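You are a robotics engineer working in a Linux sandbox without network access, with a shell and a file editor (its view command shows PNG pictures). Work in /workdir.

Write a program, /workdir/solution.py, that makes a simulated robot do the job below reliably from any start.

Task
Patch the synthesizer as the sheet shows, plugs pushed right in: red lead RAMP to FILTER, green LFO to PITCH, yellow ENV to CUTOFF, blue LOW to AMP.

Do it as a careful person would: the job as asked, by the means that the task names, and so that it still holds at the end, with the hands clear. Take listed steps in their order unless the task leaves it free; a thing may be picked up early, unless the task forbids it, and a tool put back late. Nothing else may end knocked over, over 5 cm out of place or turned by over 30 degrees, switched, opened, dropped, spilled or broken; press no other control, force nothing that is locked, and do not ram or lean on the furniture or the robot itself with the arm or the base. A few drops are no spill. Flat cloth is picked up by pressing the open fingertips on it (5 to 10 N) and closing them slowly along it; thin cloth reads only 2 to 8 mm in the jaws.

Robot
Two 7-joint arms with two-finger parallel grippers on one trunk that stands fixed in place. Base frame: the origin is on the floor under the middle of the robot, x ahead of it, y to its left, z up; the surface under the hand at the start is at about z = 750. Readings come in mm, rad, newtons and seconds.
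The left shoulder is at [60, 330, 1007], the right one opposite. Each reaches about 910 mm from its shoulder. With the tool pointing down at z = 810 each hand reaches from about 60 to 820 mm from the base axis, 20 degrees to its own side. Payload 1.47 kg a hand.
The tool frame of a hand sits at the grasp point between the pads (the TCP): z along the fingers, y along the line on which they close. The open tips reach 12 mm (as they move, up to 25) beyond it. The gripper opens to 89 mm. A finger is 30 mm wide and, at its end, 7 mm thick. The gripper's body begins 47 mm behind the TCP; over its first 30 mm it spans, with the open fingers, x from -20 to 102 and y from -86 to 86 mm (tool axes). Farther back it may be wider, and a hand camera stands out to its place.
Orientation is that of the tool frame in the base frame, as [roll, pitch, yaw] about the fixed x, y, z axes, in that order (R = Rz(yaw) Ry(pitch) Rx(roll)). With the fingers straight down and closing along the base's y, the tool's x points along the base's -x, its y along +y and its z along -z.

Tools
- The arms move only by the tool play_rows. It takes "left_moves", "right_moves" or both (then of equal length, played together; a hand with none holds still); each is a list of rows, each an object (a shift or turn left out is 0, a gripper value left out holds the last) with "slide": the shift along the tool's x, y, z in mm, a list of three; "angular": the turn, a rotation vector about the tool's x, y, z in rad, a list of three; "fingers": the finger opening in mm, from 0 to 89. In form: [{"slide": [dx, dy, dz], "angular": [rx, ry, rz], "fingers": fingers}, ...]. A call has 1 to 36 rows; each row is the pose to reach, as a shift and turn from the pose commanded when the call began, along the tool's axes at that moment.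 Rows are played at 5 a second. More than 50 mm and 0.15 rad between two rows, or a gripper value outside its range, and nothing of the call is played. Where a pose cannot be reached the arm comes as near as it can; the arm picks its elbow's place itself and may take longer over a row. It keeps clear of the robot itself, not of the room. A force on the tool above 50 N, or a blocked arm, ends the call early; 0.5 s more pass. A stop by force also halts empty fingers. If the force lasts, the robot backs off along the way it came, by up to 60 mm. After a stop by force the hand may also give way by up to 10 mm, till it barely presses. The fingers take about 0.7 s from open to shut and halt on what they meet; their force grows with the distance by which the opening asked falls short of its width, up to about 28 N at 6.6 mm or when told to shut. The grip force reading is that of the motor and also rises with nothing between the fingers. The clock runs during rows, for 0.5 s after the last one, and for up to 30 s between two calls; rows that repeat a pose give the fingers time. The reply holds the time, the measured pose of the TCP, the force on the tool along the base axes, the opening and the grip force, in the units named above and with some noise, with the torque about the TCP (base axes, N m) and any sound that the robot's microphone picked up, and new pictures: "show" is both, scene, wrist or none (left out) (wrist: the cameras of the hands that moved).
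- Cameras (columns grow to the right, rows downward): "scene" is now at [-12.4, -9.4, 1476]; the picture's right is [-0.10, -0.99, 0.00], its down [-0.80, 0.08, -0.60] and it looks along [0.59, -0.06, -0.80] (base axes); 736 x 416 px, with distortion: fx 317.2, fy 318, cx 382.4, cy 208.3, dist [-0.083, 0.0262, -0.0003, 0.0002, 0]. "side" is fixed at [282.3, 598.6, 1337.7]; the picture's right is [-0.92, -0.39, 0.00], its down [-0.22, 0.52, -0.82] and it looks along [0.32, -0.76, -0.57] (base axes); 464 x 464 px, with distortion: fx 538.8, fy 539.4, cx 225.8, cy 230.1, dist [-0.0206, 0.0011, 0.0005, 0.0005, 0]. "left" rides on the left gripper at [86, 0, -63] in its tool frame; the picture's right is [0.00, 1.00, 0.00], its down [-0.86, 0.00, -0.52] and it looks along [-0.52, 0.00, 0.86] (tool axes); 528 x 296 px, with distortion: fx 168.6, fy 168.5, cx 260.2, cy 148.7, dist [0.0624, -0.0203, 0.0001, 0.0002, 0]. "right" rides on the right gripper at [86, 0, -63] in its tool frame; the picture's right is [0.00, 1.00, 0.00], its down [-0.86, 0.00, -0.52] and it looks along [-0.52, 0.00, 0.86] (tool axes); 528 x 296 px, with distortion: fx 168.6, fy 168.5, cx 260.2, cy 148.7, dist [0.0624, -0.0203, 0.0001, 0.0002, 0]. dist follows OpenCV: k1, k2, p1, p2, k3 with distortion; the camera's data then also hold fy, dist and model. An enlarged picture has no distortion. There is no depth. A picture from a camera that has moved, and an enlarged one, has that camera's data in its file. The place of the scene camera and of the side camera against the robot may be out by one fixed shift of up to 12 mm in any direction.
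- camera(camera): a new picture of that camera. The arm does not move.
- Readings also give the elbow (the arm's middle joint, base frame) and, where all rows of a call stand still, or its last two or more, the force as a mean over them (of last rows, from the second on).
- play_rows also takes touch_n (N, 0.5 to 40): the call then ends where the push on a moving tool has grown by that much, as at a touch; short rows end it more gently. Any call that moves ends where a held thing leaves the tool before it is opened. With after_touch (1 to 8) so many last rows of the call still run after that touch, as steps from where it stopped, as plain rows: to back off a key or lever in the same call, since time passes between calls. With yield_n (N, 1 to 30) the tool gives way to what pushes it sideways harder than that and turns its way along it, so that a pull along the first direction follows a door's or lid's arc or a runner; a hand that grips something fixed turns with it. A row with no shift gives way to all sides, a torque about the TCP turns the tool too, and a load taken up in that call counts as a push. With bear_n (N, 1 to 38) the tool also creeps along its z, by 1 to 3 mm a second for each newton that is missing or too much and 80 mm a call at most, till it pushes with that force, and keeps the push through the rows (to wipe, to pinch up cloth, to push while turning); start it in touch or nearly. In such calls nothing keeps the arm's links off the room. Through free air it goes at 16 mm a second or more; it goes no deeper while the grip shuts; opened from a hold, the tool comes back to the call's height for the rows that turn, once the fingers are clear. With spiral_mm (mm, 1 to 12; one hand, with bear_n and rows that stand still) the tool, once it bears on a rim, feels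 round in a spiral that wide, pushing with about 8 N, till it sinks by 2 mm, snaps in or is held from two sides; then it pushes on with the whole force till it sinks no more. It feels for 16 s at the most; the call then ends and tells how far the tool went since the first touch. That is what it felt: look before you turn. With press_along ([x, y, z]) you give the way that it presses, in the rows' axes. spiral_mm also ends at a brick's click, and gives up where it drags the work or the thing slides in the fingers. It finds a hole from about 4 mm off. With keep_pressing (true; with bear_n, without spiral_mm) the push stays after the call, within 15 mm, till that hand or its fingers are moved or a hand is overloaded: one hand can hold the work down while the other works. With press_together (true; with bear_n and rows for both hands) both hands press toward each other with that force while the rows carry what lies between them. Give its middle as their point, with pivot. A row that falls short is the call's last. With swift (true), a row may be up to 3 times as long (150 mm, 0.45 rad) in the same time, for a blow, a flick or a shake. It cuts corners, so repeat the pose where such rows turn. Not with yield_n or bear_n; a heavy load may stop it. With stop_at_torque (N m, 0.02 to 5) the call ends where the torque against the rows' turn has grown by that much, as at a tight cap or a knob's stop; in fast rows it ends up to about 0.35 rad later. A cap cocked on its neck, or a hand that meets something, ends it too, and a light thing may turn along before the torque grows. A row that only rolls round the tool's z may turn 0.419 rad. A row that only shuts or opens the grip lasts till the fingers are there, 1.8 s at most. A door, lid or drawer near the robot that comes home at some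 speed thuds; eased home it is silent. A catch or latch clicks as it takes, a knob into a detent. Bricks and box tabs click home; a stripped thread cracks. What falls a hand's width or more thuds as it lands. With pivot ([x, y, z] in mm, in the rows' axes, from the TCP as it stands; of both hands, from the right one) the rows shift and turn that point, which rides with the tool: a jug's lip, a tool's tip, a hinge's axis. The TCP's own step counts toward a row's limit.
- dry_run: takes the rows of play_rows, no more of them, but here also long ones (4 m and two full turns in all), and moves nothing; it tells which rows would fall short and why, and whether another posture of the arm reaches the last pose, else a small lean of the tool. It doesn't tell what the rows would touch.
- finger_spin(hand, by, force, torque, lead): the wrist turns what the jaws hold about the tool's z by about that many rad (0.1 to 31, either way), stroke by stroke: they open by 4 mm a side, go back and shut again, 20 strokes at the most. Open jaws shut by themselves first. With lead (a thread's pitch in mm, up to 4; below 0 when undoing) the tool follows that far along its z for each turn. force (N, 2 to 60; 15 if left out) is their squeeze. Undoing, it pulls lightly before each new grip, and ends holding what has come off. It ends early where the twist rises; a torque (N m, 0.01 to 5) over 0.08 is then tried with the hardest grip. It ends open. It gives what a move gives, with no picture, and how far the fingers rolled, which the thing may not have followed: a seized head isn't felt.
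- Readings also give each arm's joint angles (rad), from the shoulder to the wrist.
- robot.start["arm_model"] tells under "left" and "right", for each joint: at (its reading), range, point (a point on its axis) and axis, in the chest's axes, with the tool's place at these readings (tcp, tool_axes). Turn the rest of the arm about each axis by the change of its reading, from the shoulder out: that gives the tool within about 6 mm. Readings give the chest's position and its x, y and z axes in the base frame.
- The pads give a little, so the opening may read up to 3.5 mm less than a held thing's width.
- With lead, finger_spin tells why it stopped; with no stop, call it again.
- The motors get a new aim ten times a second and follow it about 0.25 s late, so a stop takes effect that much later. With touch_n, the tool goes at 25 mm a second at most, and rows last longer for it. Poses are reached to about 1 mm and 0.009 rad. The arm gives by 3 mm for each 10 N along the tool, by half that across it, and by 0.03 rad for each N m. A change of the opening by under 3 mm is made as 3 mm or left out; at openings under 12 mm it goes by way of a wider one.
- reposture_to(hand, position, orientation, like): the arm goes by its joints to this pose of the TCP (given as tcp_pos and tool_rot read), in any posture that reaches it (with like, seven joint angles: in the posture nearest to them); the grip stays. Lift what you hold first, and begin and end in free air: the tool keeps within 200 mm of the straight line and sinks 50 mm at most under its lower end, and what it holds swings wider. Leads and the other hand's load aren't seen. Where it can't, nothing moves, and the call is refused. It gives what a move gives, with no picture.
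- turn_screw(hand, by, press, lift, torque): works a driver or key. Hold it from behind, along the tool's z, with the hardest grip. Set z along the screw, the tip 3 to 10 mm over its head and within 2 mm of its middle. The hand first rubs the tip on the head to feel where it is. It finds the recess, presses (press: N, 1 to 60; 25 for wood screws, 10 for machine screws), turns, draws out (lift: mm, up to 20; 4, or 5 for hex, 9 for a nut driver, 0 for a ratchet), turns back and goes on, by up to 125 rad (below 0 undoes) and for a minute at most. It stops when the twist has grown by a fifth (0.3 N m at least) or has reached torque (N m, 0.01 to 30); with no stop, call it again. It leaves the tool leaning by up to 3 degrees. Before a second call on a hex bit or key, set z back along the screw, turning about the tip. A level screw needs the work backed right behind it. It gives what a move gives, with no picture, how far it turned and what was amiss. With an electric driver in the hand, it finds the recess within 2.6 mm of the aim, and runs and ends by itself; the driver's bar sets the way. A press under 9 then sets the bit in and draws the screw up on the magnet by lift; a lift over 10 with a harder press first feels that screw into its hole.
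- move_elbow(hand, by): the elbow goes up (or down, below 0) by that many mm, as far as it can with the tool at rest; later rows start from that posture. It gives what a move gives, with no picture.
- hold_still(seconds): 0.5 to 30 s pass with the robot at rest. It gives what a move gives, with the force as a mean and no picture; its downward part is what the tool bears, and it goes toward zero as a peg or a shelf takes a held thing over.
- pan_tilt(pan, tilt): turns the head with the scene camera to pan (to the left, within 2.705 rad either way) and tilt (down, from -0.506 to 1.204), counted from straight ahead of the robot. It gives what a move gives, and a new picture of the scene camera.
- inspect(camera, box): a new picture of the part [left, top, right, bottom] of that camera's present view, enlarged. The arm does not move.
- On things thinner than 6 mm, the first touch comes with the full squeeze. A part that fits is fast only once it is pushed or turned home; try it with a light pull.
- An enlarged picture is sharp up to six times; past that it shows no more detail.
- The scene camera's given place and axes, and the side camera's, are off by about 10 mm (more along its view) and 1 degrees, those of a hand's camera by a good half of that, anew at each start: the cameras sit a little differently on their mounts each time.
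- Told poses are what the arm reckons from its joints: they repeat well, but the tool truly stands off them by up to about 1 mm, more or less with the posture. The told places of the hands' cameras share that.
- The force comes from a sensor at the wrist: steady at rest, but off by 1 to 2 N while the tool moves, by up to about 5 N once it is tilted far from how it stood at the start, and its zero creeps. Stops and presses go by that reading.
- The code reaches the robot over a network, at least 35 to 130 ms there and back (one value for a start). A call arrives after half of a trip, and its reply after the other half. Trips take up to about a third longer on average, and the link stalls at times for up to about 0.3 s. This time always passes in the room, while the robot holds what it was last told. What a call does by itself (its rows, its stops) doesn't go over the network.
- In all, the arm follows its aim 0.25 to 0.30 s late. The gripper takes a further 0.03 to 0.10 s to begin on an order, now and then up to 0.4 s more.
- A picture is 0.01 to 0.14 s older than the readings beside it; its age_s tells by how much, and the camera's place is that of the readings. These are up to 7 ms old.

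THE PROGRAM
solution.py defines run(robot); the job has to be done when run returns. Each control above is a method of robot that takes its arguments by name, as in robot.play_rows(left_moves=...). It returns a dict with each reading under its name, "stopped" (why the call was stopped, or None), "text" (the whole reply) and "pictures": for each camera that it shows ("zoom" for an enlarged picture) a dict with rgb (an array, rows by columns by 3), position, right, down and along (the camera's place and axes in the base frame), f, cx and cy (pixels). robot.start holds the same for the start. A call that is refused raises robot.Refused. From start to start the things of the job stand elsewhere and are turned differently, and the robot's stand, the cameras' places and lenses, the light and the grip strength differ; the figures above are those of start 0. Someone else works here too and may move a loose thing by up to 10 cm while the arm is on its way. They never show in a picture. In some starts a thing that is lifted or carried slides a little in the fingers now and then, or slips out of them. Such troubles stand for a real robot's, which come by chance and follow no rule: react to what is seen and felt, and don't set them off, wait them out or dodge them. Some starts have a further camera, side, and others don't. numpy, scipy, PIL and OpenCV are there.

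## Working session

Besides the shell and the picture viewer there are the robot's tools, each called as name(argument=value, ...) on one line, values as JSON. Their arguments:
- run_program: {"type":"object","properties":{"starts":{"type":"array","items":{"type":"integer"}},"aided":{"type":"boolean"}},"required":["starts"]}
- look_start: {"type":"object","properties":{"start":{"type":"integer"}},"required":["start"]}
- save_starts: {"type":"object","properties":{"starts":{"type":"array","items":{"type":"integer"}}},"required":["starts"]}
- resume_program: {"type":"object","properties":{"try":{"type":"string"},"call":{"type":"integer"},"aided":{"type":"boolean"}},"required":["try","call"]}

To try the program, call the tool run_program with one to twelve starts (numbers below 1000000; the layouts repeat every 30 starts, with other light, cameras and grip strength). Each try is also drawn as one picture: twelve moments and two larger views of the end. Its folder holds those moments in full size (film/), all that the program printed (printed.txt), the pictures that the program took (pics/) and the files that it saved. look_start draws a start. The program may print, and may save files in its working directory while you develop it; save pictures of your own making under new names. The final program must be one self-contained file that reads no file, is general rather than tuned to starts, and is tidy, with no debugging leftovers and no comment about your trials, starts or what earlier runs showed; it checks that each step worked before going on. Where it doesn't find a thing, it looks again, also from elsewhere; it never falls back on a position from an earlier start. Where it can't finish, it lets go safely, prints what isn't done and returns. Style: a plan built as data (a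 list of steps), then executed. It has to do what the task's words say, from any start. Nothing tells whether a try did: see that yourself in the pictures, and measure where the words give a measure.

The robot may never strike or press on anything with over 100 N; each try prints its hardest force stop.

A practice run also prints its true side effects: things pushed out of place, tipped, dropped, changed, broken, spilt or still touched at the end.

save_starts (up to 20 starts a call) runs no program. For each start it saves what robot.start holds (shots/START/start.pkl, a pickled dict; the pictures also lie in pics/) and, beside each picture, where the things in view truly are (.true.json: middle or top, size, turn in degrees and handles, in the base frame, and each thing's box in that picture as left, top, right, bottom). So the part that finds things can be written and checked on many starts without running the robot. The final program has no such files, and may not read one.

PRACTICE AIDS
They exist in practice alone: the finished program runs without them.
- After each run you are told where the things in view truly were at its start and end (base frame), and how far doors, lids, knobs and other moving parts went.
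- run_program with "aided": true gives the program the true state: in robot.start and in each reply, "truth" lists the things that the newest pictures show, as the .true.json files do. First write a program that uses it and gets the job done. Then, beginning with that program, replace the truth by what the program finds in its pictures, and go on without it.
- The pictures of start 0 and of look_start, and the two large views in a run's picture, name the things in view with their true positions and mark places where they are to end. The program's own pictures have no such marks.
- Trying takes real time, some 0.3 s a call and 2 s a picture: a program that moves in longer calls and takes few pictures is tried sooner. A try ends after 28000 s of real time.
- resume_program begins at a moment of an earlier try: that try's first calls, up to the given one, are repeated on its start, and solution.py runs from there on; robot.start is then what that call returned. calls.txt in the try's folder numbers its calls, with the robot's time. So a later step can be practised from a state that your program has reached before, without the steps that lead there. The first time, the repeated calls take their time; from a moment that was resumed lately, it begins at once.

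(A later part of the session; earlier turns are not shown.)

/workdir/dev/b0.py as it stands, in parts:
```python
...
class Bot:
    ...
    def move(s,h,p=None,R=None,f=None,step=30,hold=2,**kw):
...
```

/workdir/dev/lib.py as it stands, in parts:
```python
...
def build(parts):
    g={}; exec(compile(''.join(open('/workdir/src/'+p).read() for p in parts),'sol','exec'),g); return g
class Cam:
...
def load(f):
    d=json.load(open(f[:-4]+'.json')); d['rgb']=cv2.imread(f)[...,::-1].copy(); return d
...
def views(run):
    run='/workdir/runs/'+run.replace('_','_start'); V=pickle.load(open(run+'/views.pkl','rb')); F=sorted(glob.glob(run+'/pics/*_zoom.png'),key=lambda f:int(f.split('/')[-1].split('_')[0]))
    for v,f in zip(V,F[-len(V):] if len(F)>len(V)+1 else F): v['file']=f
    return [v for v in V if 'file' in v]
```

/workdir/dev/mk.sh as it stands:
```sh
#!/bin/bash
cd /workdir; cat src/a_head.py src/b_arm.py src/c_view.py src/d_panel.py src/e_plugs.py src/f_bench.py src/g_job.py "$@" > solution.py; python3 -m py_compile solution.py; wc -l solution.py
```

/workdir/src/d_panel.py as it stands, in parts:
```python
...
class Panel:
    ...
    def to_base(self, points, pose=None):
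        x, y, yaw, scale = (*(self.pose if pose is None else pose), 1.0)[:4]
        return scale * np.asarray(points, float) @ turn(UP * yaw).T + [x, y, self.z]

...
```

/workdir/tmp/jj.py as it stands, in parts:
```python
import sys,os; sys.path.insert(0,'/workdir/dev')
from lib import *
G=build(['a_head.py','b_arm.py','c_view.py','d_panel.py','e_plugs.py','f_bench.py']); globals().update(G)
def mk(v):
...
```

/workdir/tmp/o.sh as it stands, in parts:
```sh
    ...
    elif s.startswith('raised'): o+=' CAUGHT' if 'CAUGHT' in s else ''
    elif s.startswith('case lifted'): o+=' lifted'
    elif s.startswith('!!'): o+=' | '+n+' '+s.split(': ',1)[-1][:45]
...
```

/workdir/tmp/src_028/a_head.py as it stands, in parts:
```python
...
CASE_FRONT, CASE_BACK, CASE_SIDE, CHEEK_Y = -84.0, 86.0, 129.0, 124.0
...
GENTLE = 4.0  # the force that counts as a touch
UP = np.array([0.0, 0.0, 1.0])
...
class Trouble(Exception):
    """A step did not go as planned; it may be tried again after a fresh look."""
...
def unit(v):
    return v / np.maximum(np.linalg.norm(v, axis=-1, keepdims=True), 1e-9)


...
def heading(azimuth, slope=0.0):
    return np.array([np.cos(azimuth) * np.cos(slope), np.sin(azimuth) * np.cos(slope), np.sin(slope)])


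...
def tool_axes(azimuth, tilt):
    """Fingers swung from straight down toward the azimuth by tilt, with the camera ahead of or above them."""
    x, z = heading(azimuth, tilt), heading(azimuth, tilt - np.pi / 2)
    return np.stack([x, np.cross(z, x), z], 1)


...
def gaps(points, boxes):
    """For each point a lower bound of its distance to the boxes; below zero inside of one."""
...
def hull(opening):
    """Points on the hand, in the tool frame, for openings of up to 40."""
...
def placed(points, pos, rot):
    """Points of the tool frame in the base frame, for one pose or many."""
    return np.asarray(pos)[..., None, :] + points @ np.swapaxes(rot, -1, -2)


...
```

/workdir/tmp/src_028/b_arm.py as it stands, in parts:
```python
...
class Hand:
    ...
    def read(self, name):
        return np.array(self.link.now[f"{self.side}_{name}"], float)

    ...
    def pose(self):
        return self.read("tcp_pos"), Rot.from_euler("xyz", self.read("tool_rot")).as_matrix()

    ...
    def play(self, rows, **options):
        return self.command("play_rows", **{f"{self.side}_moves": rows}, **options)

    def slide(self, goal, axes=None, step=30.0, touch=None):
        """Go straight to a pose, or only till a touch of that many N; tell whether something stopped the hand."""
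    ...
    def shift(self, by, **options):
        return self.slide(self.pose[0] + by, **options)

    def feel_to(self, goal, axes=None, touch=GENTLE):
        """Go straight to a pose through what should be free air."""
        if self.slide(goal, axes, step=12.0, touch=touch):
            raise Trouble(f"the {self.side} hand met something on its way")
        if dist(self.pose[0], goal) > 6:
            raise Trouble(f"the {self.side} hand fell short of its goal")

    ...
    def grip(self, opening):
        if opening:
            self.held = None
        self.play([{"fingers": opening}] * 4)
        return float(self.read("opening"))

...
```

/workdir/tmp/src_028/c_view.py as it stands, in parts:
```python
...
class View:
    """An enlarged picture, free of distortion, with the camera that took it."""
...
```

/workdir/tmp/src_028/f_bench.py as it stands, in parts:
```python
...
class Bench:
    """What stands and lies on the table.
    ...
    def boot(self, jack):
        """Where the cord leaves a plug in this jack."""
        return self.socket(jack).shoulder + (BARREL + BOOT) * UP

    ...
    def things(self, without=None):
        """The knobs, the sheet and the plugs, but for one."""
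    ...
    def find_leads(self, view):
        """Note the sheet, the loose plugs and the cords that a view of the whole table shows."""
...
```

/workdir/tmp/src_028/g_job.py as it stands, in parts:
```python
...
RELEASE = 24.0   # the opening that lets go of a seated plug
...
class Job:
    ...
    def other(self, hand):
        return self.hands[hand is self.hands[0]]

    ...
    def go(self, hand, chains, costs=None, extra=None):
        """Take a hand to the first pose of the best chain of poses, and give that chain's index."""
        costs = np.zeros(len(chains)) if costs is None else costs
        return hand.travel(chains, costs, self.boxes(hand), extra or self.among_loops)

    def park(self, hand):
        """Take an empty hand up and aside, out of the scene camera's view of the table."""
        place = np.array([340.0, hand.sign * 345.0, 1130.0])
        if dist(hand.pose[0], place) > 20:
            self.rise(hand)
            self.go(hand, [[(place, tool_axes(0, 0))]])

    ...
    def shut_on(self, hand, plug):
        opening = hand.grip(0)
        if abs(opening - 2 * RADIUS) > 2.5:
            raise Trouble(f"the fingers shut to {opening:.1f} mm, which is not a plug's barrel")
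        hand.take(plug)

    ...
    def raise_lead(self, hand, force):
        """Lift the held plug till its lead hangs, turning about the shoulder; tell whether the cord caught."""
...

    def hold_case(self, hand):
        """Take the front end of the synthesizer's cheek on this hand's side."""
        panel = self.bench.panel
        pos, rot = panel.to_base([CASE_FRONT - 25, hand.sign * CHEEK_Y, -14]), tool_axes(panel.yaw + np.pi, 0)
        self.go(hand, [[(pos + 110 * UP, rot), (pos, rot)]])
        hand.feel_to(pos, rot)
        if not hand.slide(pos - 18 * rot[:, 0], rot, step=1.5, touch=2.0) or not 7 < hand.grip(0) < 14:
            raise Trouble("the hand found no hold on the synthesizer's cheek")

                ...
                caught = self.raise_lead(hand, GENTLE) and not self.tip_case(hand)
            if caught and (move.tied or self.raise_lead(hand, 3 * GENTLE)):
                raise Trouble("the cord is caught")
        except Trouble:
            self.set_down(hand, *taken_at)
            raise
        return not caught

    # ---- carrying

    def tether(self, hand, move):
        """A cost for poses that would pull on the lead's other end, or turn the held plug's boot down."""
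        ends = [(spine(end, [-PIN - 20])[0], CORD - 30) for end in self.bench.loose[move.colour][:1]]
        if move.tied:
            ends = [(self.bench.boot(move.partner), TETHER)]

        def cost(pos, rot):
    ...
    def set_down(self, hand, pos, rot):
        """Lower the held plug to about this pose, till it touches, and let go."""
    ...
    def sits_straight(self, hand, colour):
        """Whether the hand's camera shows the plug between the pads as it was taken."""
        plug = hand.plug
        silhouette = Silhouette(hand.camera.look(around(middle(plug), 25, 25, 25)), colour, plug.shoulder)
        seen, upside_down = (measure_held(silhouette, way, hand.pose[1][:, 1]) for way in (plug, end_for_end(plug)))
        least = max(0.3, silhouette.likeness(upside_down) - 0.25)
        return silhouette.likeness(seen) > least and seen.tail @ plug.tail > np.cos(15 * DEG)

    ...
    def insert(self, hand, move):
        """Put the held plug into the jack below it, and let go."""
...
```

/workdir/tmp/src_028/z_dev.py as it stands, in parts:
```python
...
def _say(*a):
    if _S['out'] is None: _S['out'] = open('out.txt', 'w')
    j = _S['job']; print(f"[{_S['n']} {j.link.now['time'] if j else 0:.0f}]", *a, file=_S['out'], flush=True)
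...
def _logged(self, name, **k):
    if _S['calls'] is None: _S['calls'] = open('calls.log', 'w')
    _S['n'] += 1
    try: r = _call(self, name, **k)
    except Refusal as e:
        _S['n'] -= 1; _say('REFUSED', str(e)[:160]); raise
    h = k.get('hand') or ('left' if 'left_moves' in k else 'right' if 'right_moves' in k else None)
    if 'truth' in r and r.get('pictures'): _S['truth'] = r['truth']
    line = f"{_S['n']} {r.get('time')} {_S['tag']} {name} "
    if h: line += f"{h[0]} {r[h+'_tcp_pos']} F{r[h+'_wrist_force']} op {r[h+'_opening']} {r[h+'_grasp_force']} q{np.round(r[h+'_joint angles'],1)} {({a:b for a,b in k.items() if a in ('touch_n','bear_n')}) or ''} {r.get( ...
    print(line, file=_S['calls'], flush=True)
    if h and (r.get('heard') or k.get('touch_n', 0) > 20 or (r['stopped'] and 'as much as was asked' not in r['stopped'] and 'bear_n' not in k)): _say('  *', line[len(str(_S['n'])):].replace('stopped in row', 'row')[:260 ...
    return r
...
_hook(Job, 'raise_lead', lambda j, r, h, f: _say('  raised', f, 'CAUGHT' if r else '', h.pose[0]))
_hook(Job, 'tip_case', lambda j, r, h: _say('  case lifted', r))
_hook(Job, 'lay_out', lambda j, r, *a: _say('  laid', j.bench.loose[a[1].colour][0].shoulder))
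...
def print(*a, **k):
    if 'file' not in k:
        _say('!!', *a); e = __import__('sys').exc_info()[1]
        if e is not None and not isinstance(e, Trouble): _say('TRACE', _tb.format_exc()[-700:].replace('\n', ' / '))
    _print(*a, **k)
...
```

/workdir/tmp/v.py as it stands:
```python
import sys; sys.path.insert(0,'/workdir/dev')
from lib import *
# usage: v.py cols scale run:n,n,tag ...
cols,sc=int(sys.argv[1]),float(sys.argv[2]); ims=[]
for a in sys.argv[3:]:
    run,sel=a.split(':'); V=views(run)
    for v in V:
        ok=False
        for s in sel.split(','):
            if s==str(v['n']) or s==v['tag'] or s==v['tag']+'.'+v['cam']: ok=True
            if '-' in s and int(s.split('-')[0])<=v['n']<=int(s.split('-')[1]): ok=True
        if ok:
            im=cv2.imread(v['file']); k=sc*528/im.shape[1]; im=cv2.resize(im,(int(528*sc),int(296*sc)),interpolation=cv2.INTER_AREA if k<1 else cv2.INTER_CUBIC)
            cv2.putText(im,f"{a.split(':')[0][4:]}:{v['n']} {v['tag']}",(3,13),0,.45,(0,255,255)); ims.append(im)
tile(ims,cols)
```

View /workdir/tmp/m.png

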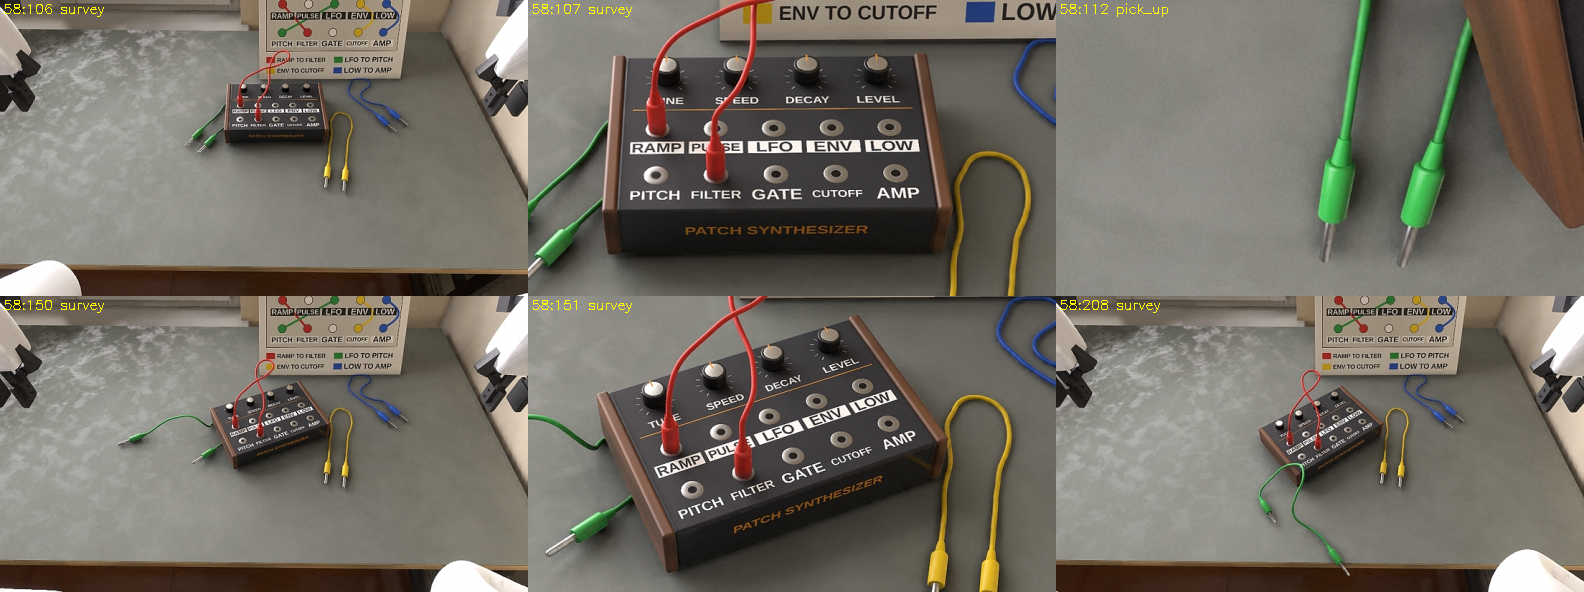

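```bash
cd /workdir; for d in runs/0*_start*; do [ -f $d/out.txt ] && grep -q "case lifted" $d/out.txt && echo "$(basename $d): $(grep -E 'case lifted|raised.*CAUGHT|raised 12' $d/out.txt | sed -E 's/^\[([0-9]+) [0-9]+\] +/\1 /; s/raised 4.0 CAUGHT.*/c/; s/raised 12.0 (CAUGHT)?.*/HARD\1/; s/case lifted //' | tr '\n' ' ' | cut -c1-200)"; done; ls -d runs/*start28 runs/*start58 runs/*start5 runs/*start17
```

```text
014_start18: 80 c 87 10.7 [  3.1   5.3 -11.6] 
014_start24: 149 c 157 10.9 [  0.7   1.1 -11.7] 325 c 332 10.9 [  3.9  -6.  -11.3] 
014_start5: 177 c 184 10.8 [  4.1   4.9 -12.4] 
014_start9: 226 c 233 10.8 [  3.9  -6.2 -12.3] 
022_start18: 51 c 57 10.7 [  4.2   6.2 -11.8] 172 c 178 10.7 [  4.1   5.5 -11.9] 
022_start23: 191 c 197 10.8 [  4.8  -6.4 -12.3] 201 c 209 HARD 
022_start3: 191 c 197 10.8 [  3.8  -6.7 -12.1] 
022_start5: 121 c 127 10.8 [  4.8   4.9 -11.9] 
022_start9: 241 c 247 10.8 [  3.4  -6.  -12.2] 
025_start10: 157 c 173 True 380 c 388 c 391 c 394 c 400 False 401 HARD 
025_start18: 51 c 67 True 137 c 151 True 
025_start2: 296 c 312 True 
025_start24: 177 c 200 c 216 True 284 c 300 True 
025_start5: 120 c 136 True 251 c 267 True 345 c 353 c 356 c 359 c 365 False 366 HARD 399 c 407 c 410 c 413 c 419 False 420 HARD 509 c 517 c 520 c 523 c 529 False 531 HARDCAUGHT 
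025_start7: 305 c 321 True 
027_start33: 192 c 208 True 
027_start35: 122 c 137 True 
027_start54: 149 c 165 True 234 c 250 True 
027_start56: 238 c 246 c 249 c 252 c 258 False 260 HARDCAUGHT 401 c 410 c 413 c 416 c 422 False 424 HARDCAUGHT 
028_start44: 194 c 208 True 
028_start53: 204 c 220 True 
028_start58: 122 c 130 c 133 c 136 c 142 False 167 c 175 c 178 c 181 c 187 False 190 HARD 
028_start77: 122 c 138 True 
028_start99: 193 c 209 True 
runs/006_start17
runs/008_start28
runs/009_start17
runs/014_start5
runs/015_start5
runs/016_start5
runs/017_start5
runs/018_start5
runs/019_start5
runs/021_start5
runs/022_start5
runs/025_start5
runs/028_start58
```

```bash
cd /workdir; python3 - <<'E'
import json,glob,numpy as np
# which leads run under the case, by layout (U shape: straight strands, 2 x ~175 + bend)
for s in range(30):
    f=glob.glob(f'shots/{s}/pics/*scene*.true.json') or glob.glob(f'shots/{s}/**/*scene*.true.json',recursive=True)
    T=json.load(open(f[0])); T=T if isinstance(T,list) else list(T.values())[0]
    sy=[t for t in T if t['name']=='patch synthesizer']
    if not sy: print(s,'?'); continue
    sy=sy[0]; a=np.radians(sy['yaw']+90); R=np.array([[np.cos(a),np.sin(a)],[-np.sin(a),np.cos(a)]]); c=np.array(sy['centre'][:2])
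    out=[]
    for col in ('red','green','yellow','blue'):
        for t in T:
            if t['name']==col+' plug':
                u=np.array([np.cos(np.radians(t['yaw']-90)),np.sin(np.radians(t['yaw']-90))]); P=(np.array(t['centre'][:2])+np.outer(np.arange(20,200,5),u)-c)@R.T
                ins=(abs(P[:,0])<85)&(abs(P[:,1])<129)
                if ins.any(): out.append(f"{col[0]} {P[ins][0].round().astype(int)}->{P[ins][-1].round().astype(int)}")
    if out: print(s,out)
print(sy)
E
```

```text
Traceback (most recent call last):
  File "<stdin>", line 6, in <module>
TypeError: 'float' object is not iterable
```

```bash
cd /workdir; cat > tmp/under.py <<'E'
import json,glob,numpy as np
for s in range(30):
    T=[]
    for f in glob.glob(f'shots/{s}/**/*.true.json',recursive=True):
        d=json.load(open(f)); L=[v for v in d.values() if isinstance(v,list) and v and isinstance(v[0],dict)][0] if isinstance(d,dict) else d
        T+=[t for t in L if not any(t['name']==x['name'] and t.get('centre')==x.get('centre') for x in T)]
    sy=[t for t in T if t['name']=='patch synthesizer']
    if not sy: print(s,'?'); continue
    sy=sy[0]; a=np.radians(sy['yaw']+90); R=np.array([[np.cos(a),np.sin(a)],[-np.sin(a),np.cos(a)]]); c=np.array(sy['centre'][:2])
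    out=[]
    for col in ('red','green','yellow','blue'):
        for t in T:
            if t['name']==col+' plug':
                u=np.array([np.cos(np.radians(t['yaw']-90)),np.sin(np.radians(t['yaw']-90))]); P=(np.array(t['centre'][:2])+np.outer(np.arange(20,200,5),u)-c)@R.T
                ins=(abs(P[:,0])<85)&(abs(P[:,1])<129)
                if ins.any(): out.append(f"{col[0]} {P[ins][0].round().astype(int)}->{P[ins][-1].round().astype(int)}")
    if out: print(s,sy['centre'][2],sy.get('tilt'),'; '.join(out))
print(sy)
E
python3 tmp/under.py; head -c 1500 runs/008_start28/printed.txt; ls runs/008_start28
```

```text
0 779.0 0 g [-82  99]->[48 97]
2 ?
3 779.0 0 g [  5 129]->[ 44 119]; g [-82 107]->[34 78]; y [ -82 -103]->[  0 -38]; y [ -49 -129]->[ 26 -70]
5 779.0 0 g [-85  87]->[ -9 126]; y [ -81 -122]->[ 37 -99]
7 779.0 0 y [-83 -75]->[  9 -98]; y [ -84 -118]->[ -41 -129]
9 779.0 0 y [-81 -85]->[ 24 -80]; y [ -84 -128]->[  25 -122]
10 779.0 0 g [ 23 128]->[ 43 126]
13 779.0 0 g [ 29 128]->[ 85 106]
14 779.0 0 y [-81 -58]->[ 23 -21]; y [ -80 -103]->[ 37 -60]
15 ?
17 779.0 0 g [-80 125]->[-40 129]; g [-81  81]->[34 89]; y [-82 -55]->[ -5 -34]; y [-81 -99]->[  6 -75]
18 779.0 0 r [-12 127]->[  7 120]; g [-85 115]->[39 75]; g [-83  70]->[26 34]
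23 779.0 0 g [  3 128]->[ 31 118]; g [-82 113]->[17 79]; y [-85 -92]->[ 30 -94]
24 ?
26 ?
28 779.0 0 g [ 61 127]->[ 82 114]; g [-16 128]->[77 68]
29 779.0 0 g [-85 104]->[-10 103]; y [ -53 -128]->[ 46 -92]
{'name': 'patch synthesizer', 'centre': [687.0, -37.0, 779.0], 'size': [258.0, 169.0, 58.0], 'yaw': -94.0, 'tilt': 0, 'foot_top_z': [750.0, 808.0], 'box': [160, 166, 316, 304]}
   joints 5.9 0.028 None
shut 9.6 [551.7, 127.0, 776.0] F [-0.6, 0.0, 0.8] T [-0.05, -0.01, -0.01] op 13.9 27.4 None {}
lift 11.4 [562.5, 120.6, 804.7] F [2.3, -1.7, -5.2] T [0.06, 0.05, -0.01] op 13.6 27.6 None {}
lift 13.2 [574.0, 114.8, 837.8] F [2.1, -0.2, -6.7] T [0.05, 0.12, 0.02] op 13.6 27.8 None {}
lift 15.0 [585.0, 106.7, 867.4] F [1.7, 0.5, -7.0] T [0.1, 0.11, 0.03] op 13.6 27.5 None {}
lift 16.6 [584.6, 106.6, 896.4] F [2.0, 0.5, -6.8] T [0.08, 0.1, 0.04] op 13.6 28.0 None {}
lift 18.5 [585.6, 106.7, 925.3] F [1.2, 0.7, -9.0] T [0.13, 0.11, 0.03] op 13.6 27.7 None {}
lift 20.3 [584.4, 106.6, 956.9] F [1.3, 0.7, -10.2] T [0.13, 0.18, 0.03] op 13.6 27.8 None {}
lift 22.7 [584.7, 105.7, 987.9] F [0.8, 0.7, -9.9] T [0.11, 0.19, 0.02] op 13.6 27.7 None {}
lift 24.3 [585.3, 107.2, 1015.9] F [0.8, 0.2, -10.7] T [0.12, 0.2, 0.0] op 13.6 28.5 None {}
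s [('green plug', [579.0, 198.0, 757.0], 56.0, 90), ('green plug', [572.0, 115.0, 998.0], 59.0, 98), ('patch synthesizer', [609.0, -42.0, 812.0], -79.0, 17)]
lift 27.0 [584.7, 106.3, 1045.9] F [0.0, 0.1, -0.3] T [0.0, 0.01, 0.0] op 13.6 27.7 None {}
lift 28.8 [584.7, 106.4, 1076.9] F [0.2, 0.3, -0.3] T [-0.03, 0.05, -0.01] op 13.6 28.0 None {}
s [('green plug', [579.0, 205.0, 758.0], 19.0, 82), ('green plug', [571.0, 115.0, 1059.0], 59.0, 99), ('patch synthesizer', [606.0, -32.0, 779.0], -78.0, 0)]
lift 30.6 [585.3, 107.2, 1106.2] F [0.0, 0.1, -0.4] T [-0.01, 0.02, 0.0] op 13.6 27.8 None {}
lift 32.4 [585.5, 106.5, 1136.3] F [calls.txt
film
film.png
pics
printed.txt
solution.py
```

```bash
cd /workdir; for a in 60:168,180 77:147,159 58:700,712; do echo $a; sed -n "${a#*:}p" runs/028_start${a%:*}/calls.log | sed 's/q\[[^]]*\]//; s/play_rows //; s/stopped in row/row/; s/(\w* hand): the force on the tool changed by as much.*/T/; s/(\w* hand): it sank.*/S/' | cut -c1-130; done; python3 tmp/v.py 3 1.0 028_60:160-175 028_77:140-153 028_58:695-706
```

```text
60:168,180
168 374.8 insert l [508.8, -99.7, 872.5] F[-0.9, -1.1, 2.5] op 14.0 28.2  {'touch_n': 6.0}   
169 376.0 find_hole l [507.8, -100.8, 864.9] F[-1.1, -1.1, 2.3] op 14.0 27.8  {'touch_n': 4.0}   
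170 379.1 find_hole l [507.7, -100.5, 857.7] F[-1.1, -0.8, 2.4] op 14.0 27.9  {'touch_n': 3.0}  row 12 T
171 382.8 find_hole l [505.7, -99.7, 848.6] F[-1.1, -1.1, 3.3] op 14.0 28.0  {'bear_n': 4.0}  row 4 S
172 386.7 push_home l [505.3, -100.4, 831.6] F[-0.1, -1.1, 3.4] op 14.0 28.0  {'bear_n': 25.0}  row 4 S
173 389.5 push_home l [505.3, -100.7, 831.3] F[-6.9, 3.6, 18.6] op 14.0 27.6  {'touch_n': 28.0}   
174 None push_home inspect 
175 391.7 push_home l [505.3, -100.7, 831.6] F[-0.5, -1.2, 3.4] op 19.6 0.0     
176 392.7 push_home l [505.6, -100.8, 830.1] F[-1.2, -0.7, 5.8] op 19.6 0.0     
177 394.5 push_home l [505.5, -101.0, 830.3] F[-2.1, -0.3, 6.6] op 14.0 28.2     
178 396.1 push_home l [505.4, -101.1, 830.2] F[-4.2, 1.1, 11.7] op 14.0 28.0  {'touch_n': 28.0}   
179 398.9 insert l [505.7, -100.4, 864.4] F[-0.8, -1.1, 1.8] op 13.6 27.8     
180 400.3 insert l [508.6, -100.0, 940.5] F[-0.9, -0.9, 1.8] op 13.6 28.3     
77:147,159
147 None aim inspect 
148 327.7 insert l [625.8, 31.0, 873.6] F[0.4, 0.5, -0.4] op 14.0 27.1  {'touch_n': 6.0}   
149 329.0 find_hole l [625.7, 31.5, 865.3] F[0.3, 0.1, -0.7] op 14.0 26.7  {'touch_n': 4.0}   
150 332.5 find_hole l [626.3, 30.2, 855.5] F[2.5, -2.2, -1.6] op 14.0 26.5  {'touch_n': 3.0}  row 14 T
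151 340.4 find_hole l [625.6, 30.3, 844.0] F[1.6, 0.8, 0.5] op 14.0 27.1  {'bear_n': 4.0}  row 4 S
152 345.7 push_home l [626.7, 29.9, 837.1] F[-7.3, 5.9, 21.3] op 14.0 27.0  {'touch_n': 28.0}   
153 None push_home inspect 
154 348.4 push_home l [626.5, 30.1, 837.1] F[0.6, 0.2, -0.5] op 19.6 0.1     
155 349.4 push_home l [625.9, 30.3, 830.5] F[0.8, 0.4, -0.1] op 19.6 0.1     
156 351.1 push_home l [626.0, 30.4, 830.6] F[1.7, 1.0, 0.1] op 14.0 26.6     
157 352.8 push_home l [626.0, 30.5, 830.5] F[-2.0, 2.2, 6.9] op 14.0 26.8  {'touch_n': 28.0}   
158 355.8 insert l [625.5, 29.7, 866.6] F[0.4, -0.2, -0.6] op 14.0 27.3     
159 357.3 insert l [626.2, 31.3, 940.5] F[0.6, 0.2, -0.5] op 14.0 26.9     
58:700,712
700 1664.4 insert r [610.5, -96.8, 873.5] F[-2.0, -0.2, -1.7] op 14.0 27.3  {'touch_n': 6.0}   
701 1665.7 find_hole r [611.2, -96.8, 866.0] F[-1.7, -0.3, -2.2] op 14.0 28.2  {'touch_n': 4.0}   
702 1668.2 find_hole r [611.5, -97.0, 861.6] F[-1.7, -0.3, -1.0] op 14.0 28.4  {'touch_n': 3.0}  row 10 T
703 1673.2 find_hole r [609.3, -95.9, 852.1] F[-1.9, -0.2, -1.6] op 14.0 27.5  {'bear_n': 4.0}  row 4 S
704 1682.3 push_home r [609.2, -96.5, 850.0] F[-2.5, -0.2, 4.9] op 14.0 28.1  {'bear_n': 25.0}   [[0.0, -0.3, -1.4]]
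705 1686.8 push_home r [609.2, -97.9, 841.2] F[0.9, -0.6, 16.6] op 14.0 28.1  {'touch_n': 28.0}   
706 None push_home inspect 
707 1689.1 push_home r [609.3, -98.1, 841.2] F[-2.0, -0.6, -1.8] op 19.6 0.1     
708 1690.3 push_home r [606.2, -97.3, 835.7] F[-1.8, -0.3, -2.0] op 19.6 0.2     
709 1692.0 push_home r [607.8, -96.0, 836.2] F[3.0, 3.0, -2.2] op 14.0 28.1     
710 1694.0 push_home r [607.9, -96.3, 836.1] F[1.2, 1.9, 5.4] op 14.0 27.9  {'touch_n': 28.0}   
711 1697.1 insert r [607.0, -96.8, 869.7] F[-1.6, 0.0, -2.1] op 14.0 28.0     
712 1698.6 insert r [610.9, -96.2, 941.2] F[-1.5, -0.2, -2.3] op 14.0 28.2     
```

View /workdir/tmp/m.png

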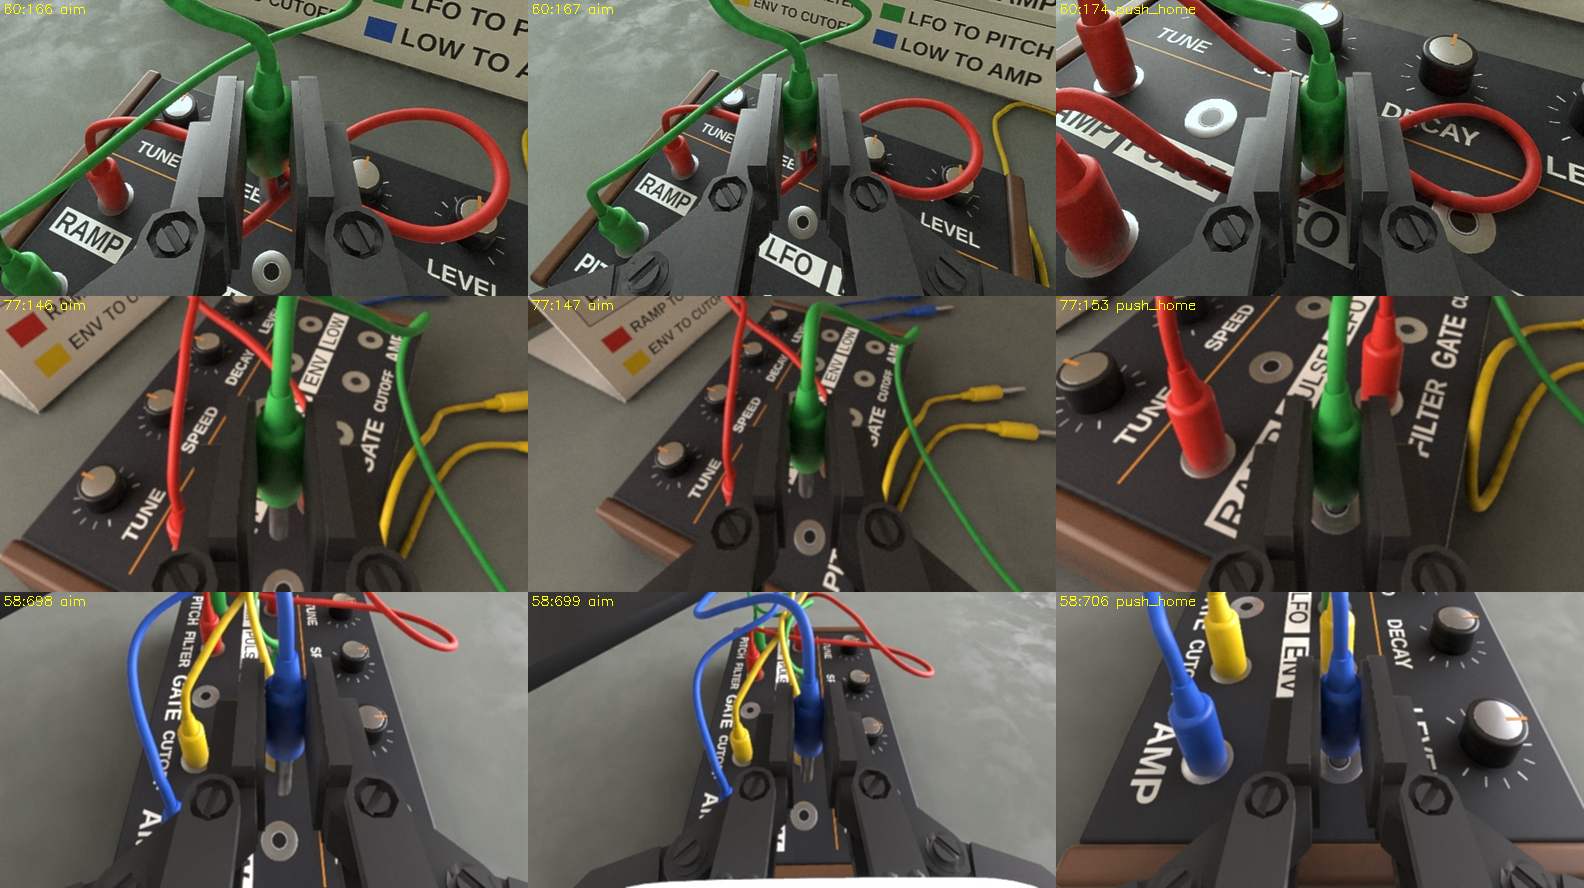

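```bash
cd /workdir; grep -A3 -E "^\[145 .*==" runs/028_start53/out.txt | cut -c1-200;  grep -A4 -E "^\[179 .*==" runs/028_start46/out.txt | cut -c1-200; grep -A4 -E "^\[352 .*==" runs/028_start81/out.txt | cut -c1-200; python3 tmp/v.py 4 0.75 028_53:144,148-150,154 028_46:178,180-190 028_81:317,355-362
```

```text
[145 309] ==  green LFO PITCH
[145 309]   grasp right lean 21 (0.0, 28, 6.0) cost 4.3  [472.2 -33.2 759.3] [ 8.9 -4.5  0.1] err along/across/z [-9.   0.1 -6.6] yaw 153 slope 23/1
[150 315] !! push a green plug into LFO: the hand's camera does not show the plug where it was seen
[155 327] survey [ 617.6 -133.6   -1.9] 3 g472,-33,-27 y445,-258,-3 y448,-217,-4 b653,-459,12 b644,-418,14
[179 381] ==  yellow CUTOFF ENV
[179 381]   grasp right lean 9 (0.0, 28, 6.0) cost 5.1  [ 627.9 -238.3  756.7] [10. -0.  0.] err along/across/z [ 6.5  2.2 -0.3] yaw -4 slope 1/0
[184 387]   grasp right lean 9 (0.0, 28, 6.0) cost 9.7  [ 620.3 -240.2  756.3] [10.   0.7  0.3] err along/across/z [-1.2  1.4 -0.5] yaw 0 slope 1/2
[190 399] !! push a yellow plug into CUTOFF: a finger came down on something beside the plug
[195 414] survey [631.9 -27.1   8.2] 4 y624,-197,2 y628,-238,-0 b479,-274,17 b491,-314,16
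[352 796] ==  blue LOW AMP
[352 796]   grasp right lean 9 (0.0, 28, 6.0) cost 0.0  [485.7 -62.6 758.3] [ 9.3 -3.8  0.2] err along/across/z [-5.8 -3.4 -2.6] yaw -171 slope 14/1
[357 802]   grasp right lean 9 (0.0, 28, 6.0) cost 4.0  [476.6 -63.3 758.6] [ 9.4 -2.9  1.6] err along/across/z [ 1.8  1.3 -1.4] yaw -166 slope 14/9
[364 816] !! push a blue plug into LOW: the fingers shut to 0.0 mm, which is not a plug's barrel
[370 832] survey [651.3  19.8   0.1] 7 b479,-53,-26
```

View /workdir/tmp/m.png

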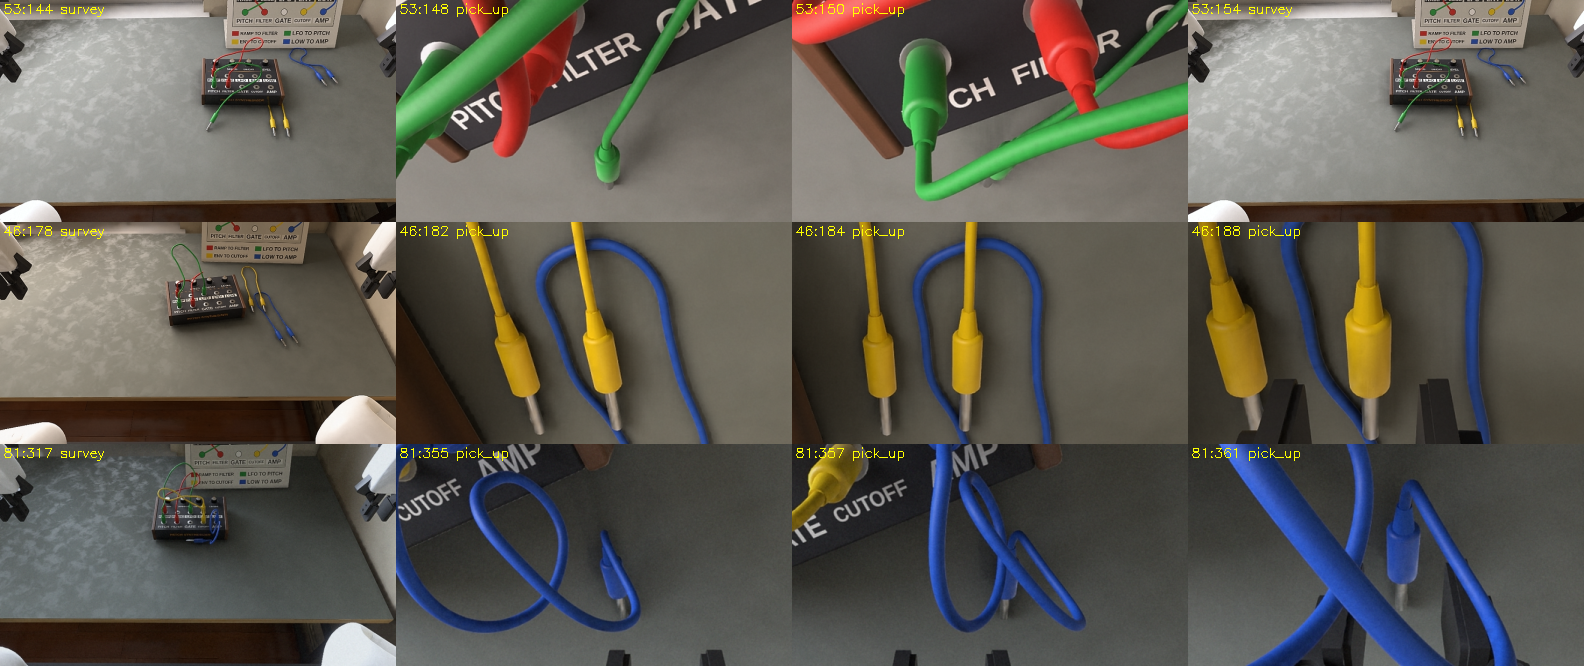

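```bash
cd /workdir; cat > tmp/sheet.py <<'E'
import sys,os; sys.path.insert(0,'/workdir/dev')
from lib import *
G=build(['a_head.py','b_arm.py','c_view.py','d_panel.py','e_plugs.py','f_bench.py']); globals().update(G)
def mk(v):
    c=Cam(v['cam']); c.fix=v['fix']; return View(c,load(v['file']))
done={}
for d in sorted(glob.glob('/workdir/runs/02[578]_start*')):
    run=os.path.basename(d).replace('_start','_'); L=int(run[4:])%30
    if L in done: continue
    w=[v for v in views(run) if v['tag']=='survey'][0]
    b=Bench(0); b.panel.pose,b.panel.z=w['panel']; b.find_leads(mk(w)); b.loose={}
    if b.sheet is None: done[L]=None; continue
    r=[]
    for s in (1,-1):
        for back in (np.pi,0):
            pos=b.panel.to_base([CASE_BACK+25,s*CHEEK_Y,-14]); rot=tool_axes(b.panel.yaw+back,0)
            r.append(int(gaps(placed(hull(30),pos+np.outer((0,50,110),UP),rot),b.things()[1:]).min()))
    done[L]=r
print(sorted(done.items()))
E
python3 tmp/sheet.py
```

```text
[(0, [85, 54, 76, 44]), (1, [108, 78, 83, 53]), (2, [73, 73, 59, 28]), (3, [48, 48, 64, 34]), (4, [46, 16, 69, 39]), (5, [58, 38, 75, 44]), (6, [65, 65, 65, 34]), (7, [76, 44, 65, 34]), (8, [106, 106, 81, 49]), (9, [33, 1, 34, 2]), (10, [46, 15, 45, 13]), (11, [33, 24, 41, 9]), (12, [83, 83, 75, 45]), (13, [109, 109, 108, 76]), (14, [81, 81, 58, 27]), (15, [37, 37, 51, 21]), (16, [124, 124, 88, 58]), (17, [62, 62, 47, 16]), (18, [63, 32, 69, 38]), (19, [85, 55, 111, 81]), (20, [103, 72, 84, 53]), (21, [72, 72, 65, 33]), (22, [81, 50, 98, 67]), (23, [70, 68, 75, 43]), (24, [57, 51, 50, 19]), (25, [81, 49, 78, 47]), (26, [88, 57, 102, 71]), (27, [76, 76, 44, 12]), (28, [53, 53, 35, 4]), (29, [35, 33, 48, 17])]
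```

```bash
cd /workdir; cat > tmp/sub.py <<'E'
def sub(f,a,b):
    f='/workdir/src/'+f; s=open(f).read(); assert s.count(a)==1,(f,a,s.count(a)); open(f,'w').write(s.replace(a,b))
E
python3 - <<'E'
import sys; sys.path.insert(0,'/workdir/tmp')
from sub import sub
s=open('src/g_job.py').read()
a=s.index('    def hold_case('); b=s.index('    # ---- carrying')
s=s[:a]+'''    def hold_case(self, hand, end):
        """Take the synthesizer's cheek on this hand's side by its front or back end."""
        panel = self.bench.panel
        rot, outward = tool_axes(panel.yaw + np.pi, 0), np.sign(end) * heading(panel.yaw)
        pos = panel.to_base([end, hand.sign * CHEEK_Y, -14]) + 25 * outward
        self.go(hand, [[(pos + 110 * UP, rot), (pos, rot)]])
        hand.feel_to(pos, rot)
        if not hand.slide(pos - 18 * outward, rot, step=1.5, touch=2.0) or not 7 < hand.grip(0) < 14:
            raise Trouble("the hand found no hold on the synthesizer's cheek")
        return outward

    def tip_case(self, hand, end):
        """Tip the synthesizer's front or back up with the other hand; tell whether this one's lead came free."""
        helper = self.other(hand)
        outward, (pos, rot) = self.hold_case(helper, end), helper.pose
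        try:
            for _ in range(3):
                helper.shift(12 * UP, step=2.0)
                if not self.raise_lead(hand, GENTLE):
                    return True
            return False
        finally:
            helper.slide(pos - 3 * UP, rot, step=2.0)
            helper.grip(30)
            helper.shift(15 * outward)
            self.park(helper)

    def lift(self, hand, move):
        """Lift the held plug, and with it a lead that has no end in a jack; tell whether that needed no hard pull.

        A hard pull may drag the synthesizer, so it is left till gentle ones have failed at both plugs.
        """
        taken_at = hand.pose
        try:
            if move.tied:
                toward = unit(self.bench.boot(move.partner) - hand.pose[0])
                caught = hand.shift(100 * UP + 20 * toward, step=12.0, touch=GENTLE)
            else:
                caught = (self.raise_lead(hand, GENTLE)
                          and not any(self.tip_case(hand, end) for end in (CASE_FRONT, CASE_BACK)))
            if caught and (move.tied or len(self.misses) < 4 or self.raise_lead(hand, 3 * GENTLE)):
                raise Trouble("the cord is caught")
        except Trouble:
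            self.set_down(hand, *taken_at)
            raise
        return not caught

'''+s[b:]
open('src/g_job.py','w').write(s)
sub('g_job.py','''        plug = hand.plug
        hand.grip(RELEASE - 4)
        hand.shift(7 * UP)
        self.shut_on(hand, plug)
''','''        plug, higher = hand.plug, hand.pose[0] + 7 * UP
        hand.grip(RELEASE - 4)
        hand.shift(15 * UP, step=5.0)
        hand.slide(higher, step=5.0)
        self.shut_on(hand, plug)
''')
sub('z_dev.py',"lambda j, r, h: _say('  case lifted', r)","lambda j, r, h, e: _say('  case lifted', r, e)")
E
sed -i "s/elif s.startswith('case lifted'): o+=' lifted'/elif s.startswith('case lifted'): o+=' tip'+s[11:]/" tmp/o.sh
dev/mk.sh src/z_dev.py; grep -n "^10[5-7] \|^12[0-3] " runs/028_start58/calls.txt | cut -c1-120
```

```text
1858 solution.py
105:105 227.0 s play_rows
106:106 227.1 s inspect
107:107 227.6 s inspect
120:120 248.4 s play_rows
121:121 253.0 s play_rows
122:122 254.0 s play_rows
123:123 258.2 s reposture_to
```

run_program(starts=[88,118,111], aided=true)

```text
start 88: the program ran to its end; ended at 927 s after 394 calls; force stops 0; side effects: none; picture: runs/029_start88/film.png
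truly, at the start (base frame, mm): red patch lead middle [725.0, 268.0, 753.0]; red plug middle [599.0, 305.0, 757.0], turned 83.0 degrees; red plug middle [594.0, 263.0, 757.0], turned 83.0 degrees; green patch lead middle [659.0, 84.0, 753.0]; green plug middle [560.0, 171.0, 757.0], turned 58.0 degrees; green plug middle [538.0, 136.0, 758.0], turned 58.0 degrees; yellow patch lead middle [569.0, -204.0, 753.0]; yellow plug middle [446.0, -158.0, 757.0], turned 78.0 degrees; yellow plug middle [437.0, -199.0, 757.0], turned 78.0 degrees; blue patch lead middle [724.0, -291.0, 753.0]; blue plug middle [613.0, -332.0, 757.0], turned 122.0 degrees; blue plug middle [635.0, -367.0, 757.0], turned 122.0 degrees; synthesizer level knob middle [686.0, -119.0, 814.0], turned to 135.0 degrees (shut 0.0, open 270.0); patch synthesizer middle [628.0, -36.0, 779.0], turned -89.0 degrees; synthesizer decay knob middle [685.0, -63.0, 814.0], turned to 135.0 degrees (shut 0.0, open 270.0); synthesizer speed knob middle [683.0, -7.0, 814.0], turned to 135.0 degrees (shut 0.0, open 270.0)
truly, at the end (base frame, mm): red patch lead middle [649.0, -19.0, 855.0]; red plug middle [622.0, 53.0, 813.0], turned -89.0 degrees; red plug middle [575.0, 6.0, 813.0], turned 22.0 degrees; green patch lead middle [661.0, 11.0, 900.0]; green plug middle [574.0, 51.0, 813.0], turned 23.0 degrees; green plug middle [625.0, -37.0, 813.0], turned 150.0 degrees; yellow patch lead middle [612.0, -15.0, 882.0]; yellow plug middle [627.0, -82.0, 813.0], turned 95.0 degrees; yellow plug middle [579.0, -84.0, 813.0], turned -178.0 degrees; blue patch lead middle [637.0, -105.0, 903.0]; blue plug middle [580.0, -129.0, 813.0], turned -170.0 degrees; blue plug middle [628.0, -127.0, 813.0], turned -31.0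 degrees
truly, parts that move: synthesizer level knob turns from 0 (shut) to 270 (open) degrees: 135 at the start, 135 to 135 on the way, 135 at the end; synthesizer decay knob turns from 0 (shut) to 270 (open) degrees: 135 at the start, 135 to 135 on the way, 135 at the end; synthesizer speed knob turns from 0 (shut) to 270 (open) degrees: 135 at the start, 135 to 135 on the way, 135 at the end; synthesizer tune knob turns from 0 (shut) to 270 (open) degrees: 135 at the start, 135 to 135 on the way, 135 at the end
push a blue plug into LOW: the blue plug did not snap into LOW
The synthesizer is patched.

start 118: the program ran to its end; ended at 913 s after 380 calls; force stops 0; side effects: none; picture: runs/029_start118/film.png
truly, at the start (base frame, mm): red patch lead middle [725.0, 268.0, 753.0]; red plug middle [599.0, 304.0, 757.0], turned 83.0 degrees; red plug middle [594.0, 263.0, 757.0], turned 83.0 degrees; green patch lead middle [659.0, 84.0, 753.0]; green plug middle [560.0, 171.0, 757.0], turned 58.0 degrees; green plug middle [538.0, 136.0, 758.0], turned 58.0 degrees; yellow patch lead middle [569.0, -204.0, 753.0]; yellow plug middle [446.0, -158.0, 757.0], turned 78.0 degrees; yellow plug middle [437.0, -199.0, 757.0], turned 78.0 degrees; blue patch lead middle [724.0, -291.0, 753.0]; blue plug middle [612.0, -332.0, 757.0], turned 122.0 degrees; blue plug middle [635.0, -368.0, 757.0], turned 122.0 degrees; synthesizer tune knob middle [682.0, 49.0, 814.0], turned to 135.0 degrees (shut 0.0, open 270.0); synthesizer speed knob middle [683.0, -7.0, 814.0], turned to 135.0 degrees (shut 0.0, open 270.0); patch synthesizer middle [628.0, -37.0, 779.0], turned -89.0 degrees; synthesizer decay knob middle [685.0, -63.0, 814.0],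 turned to 135.0 degrees (shut 0.0, open 270.0)
truly, at the end (base frame, mm): red patch lead middle [646.0, -21.0, 883.0]; red plug middle [623.0, 51.0, 813.0], turned -93.0 degrees; red plug middle [577.0, 5.0, 813.0], turned 0.0 degrees; green patch lead middle [660.0, 16.0, 905.0]; green plug middle [575.0, 50.0, 813.0], turned 34.0 degrees; green plug middle [626.0, -39.0, 813.0], turned 153.0 degrees; yellow patch lead middle [633.0, -24.0, 891.0]; yellow plug middle [579.0, -85.0, 813.0], turned -180.0 degrees; yellow plug middle [627.0, -84.0, 813.0], turned -85.0 degrees; blue patch lead middle [596.0, -72.0, 888.0]; blue plug middle [629.0, -129.0, 813.0], turned 109.0 degrees; blue plug middle [580.0, -130.0, 813.0], turned -176.0 degrees
truly, parts that move: synthesizer tune knob turns from 0 (shut) to 270 (open) degrees: 135 at the start, 135 to 135 on the way, 135 at the end; synthesizer speed knob turns from 0 (shut) to 270 (open) degrees: 135 at the start, 135 to 135 on the way, 135 at the end; synthesizer decay knob turns from 0 (shut) to 270 (open) degrees: 135 at the start, 135 to 135 on the way, 135 at the end; synthesizer level knob turns from 0 (shut) to 270 (open) degrees: 135 at the start, 135 to 135 on the way, 135 at the end
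push a green plug into PITCH: the cord is caught
The synthesizer is patched.

start 111: the program ran to its end; ended at 948 s after 383 calls; force stops 0; side effects: none; picture: runs/029_start111/film.png
truly, at the start (base frame, mm): red patch lead middle [810.0, 238.0, 753.0]; red plug middle [699.0, 308.0, 757.0], turned 67.0 degrees; red plug middle [683.0, 270.0, 757.0], turned 67.0 degrees; green patch lead middle [619.0, 233.0, 753.0]; green plug middle [498.0, 209.0, 757.0], turned 111.0 degrees; green plug middle [514.0, 170.0, 757.0], turned 111.0 degrees; yellow patch lead middle [634.0, -160.0, 753.0]; yellow plug middle [511.0, -114.0, 757.0], turned 79.0 degrees; yellow plug middle [503.0, -156.0, 757.0], turned 79.0 degrees; blue patch lead middle [812.0, -193.0, 756.0]; blue plug middle [740.0, -210.0, 757.0], turned 97.0 degrees; blue plug middle [745.0, -251.0, 757.0], turned 97.0 degrees; synthesizer level knob middle [708.0, -64.0, 814.0], turned to 135.0 degrees (shut 0.0, open 270.0); patch synthesizer middle [652.0, 20.0, 779.0], turned -90.0 degrees; synthesizer decay knob middle [708.0, -8.0, 814.0], turned to 135.0 degrees (shut 0.0, open 270.0); synthesizer speed knob middle [708.0, 48.0, 814.0], turned to 135.0 degrees (shut 0.0, open 270.0)
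truly, at the end (base frame, mm): red patch lead middle [684.0, 47.0, 870.0]; red plug middle [604.0, 65.0, 813.0], turned 112.0 degrees; red plug middle [652.0, 110.0, 813.0], turned 149.0 degrees; green patch lead middle [687.0, 58.0, 905.0]; green plug middle [604.0, 110.0, 813.0], turned 14.0 degrees; green plug middle [652.0, 20.0, 813.0], turned 133.0 degrees; yellow patch lead middle [663.0, 35.0, 882.0]; yellow plug middle [652.0, -25.0, 813.0], turned 120.0 degrees; yellow plug middle [604.0, -25.0, 813.0], turned -176.0 degrees; blue patch lead middle [594.0, -49.0, 868.0]; blue plug middle [652.0, -70.0, 813.0], turned -160.0 degrees; blue plug middle [604.0, -70.0, 813.0], turned -174.0 degrees
truly, parts that move: synthesizer level knob turns from 0 (shut) to 270 (open) degrees: 135 at the start, 135 to 135 on the way, 135 at the end; synthesizer decay knob turns from 0 (shut) to 270 (open) degrees: 135 at the start, 135 to 135 on the way, 135 at the end; synthesizer speed knob turns from 0 (shut) to 270 (open) degrees: 135 at the start, 135 to 135 on the way, 135 at the end; synthesizer tune knob turns from 0 (shut) to 270 (open) degrees: 135 at the start, 135 to 135 on the way, 135 at the end
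The synthesizer is patched.
```

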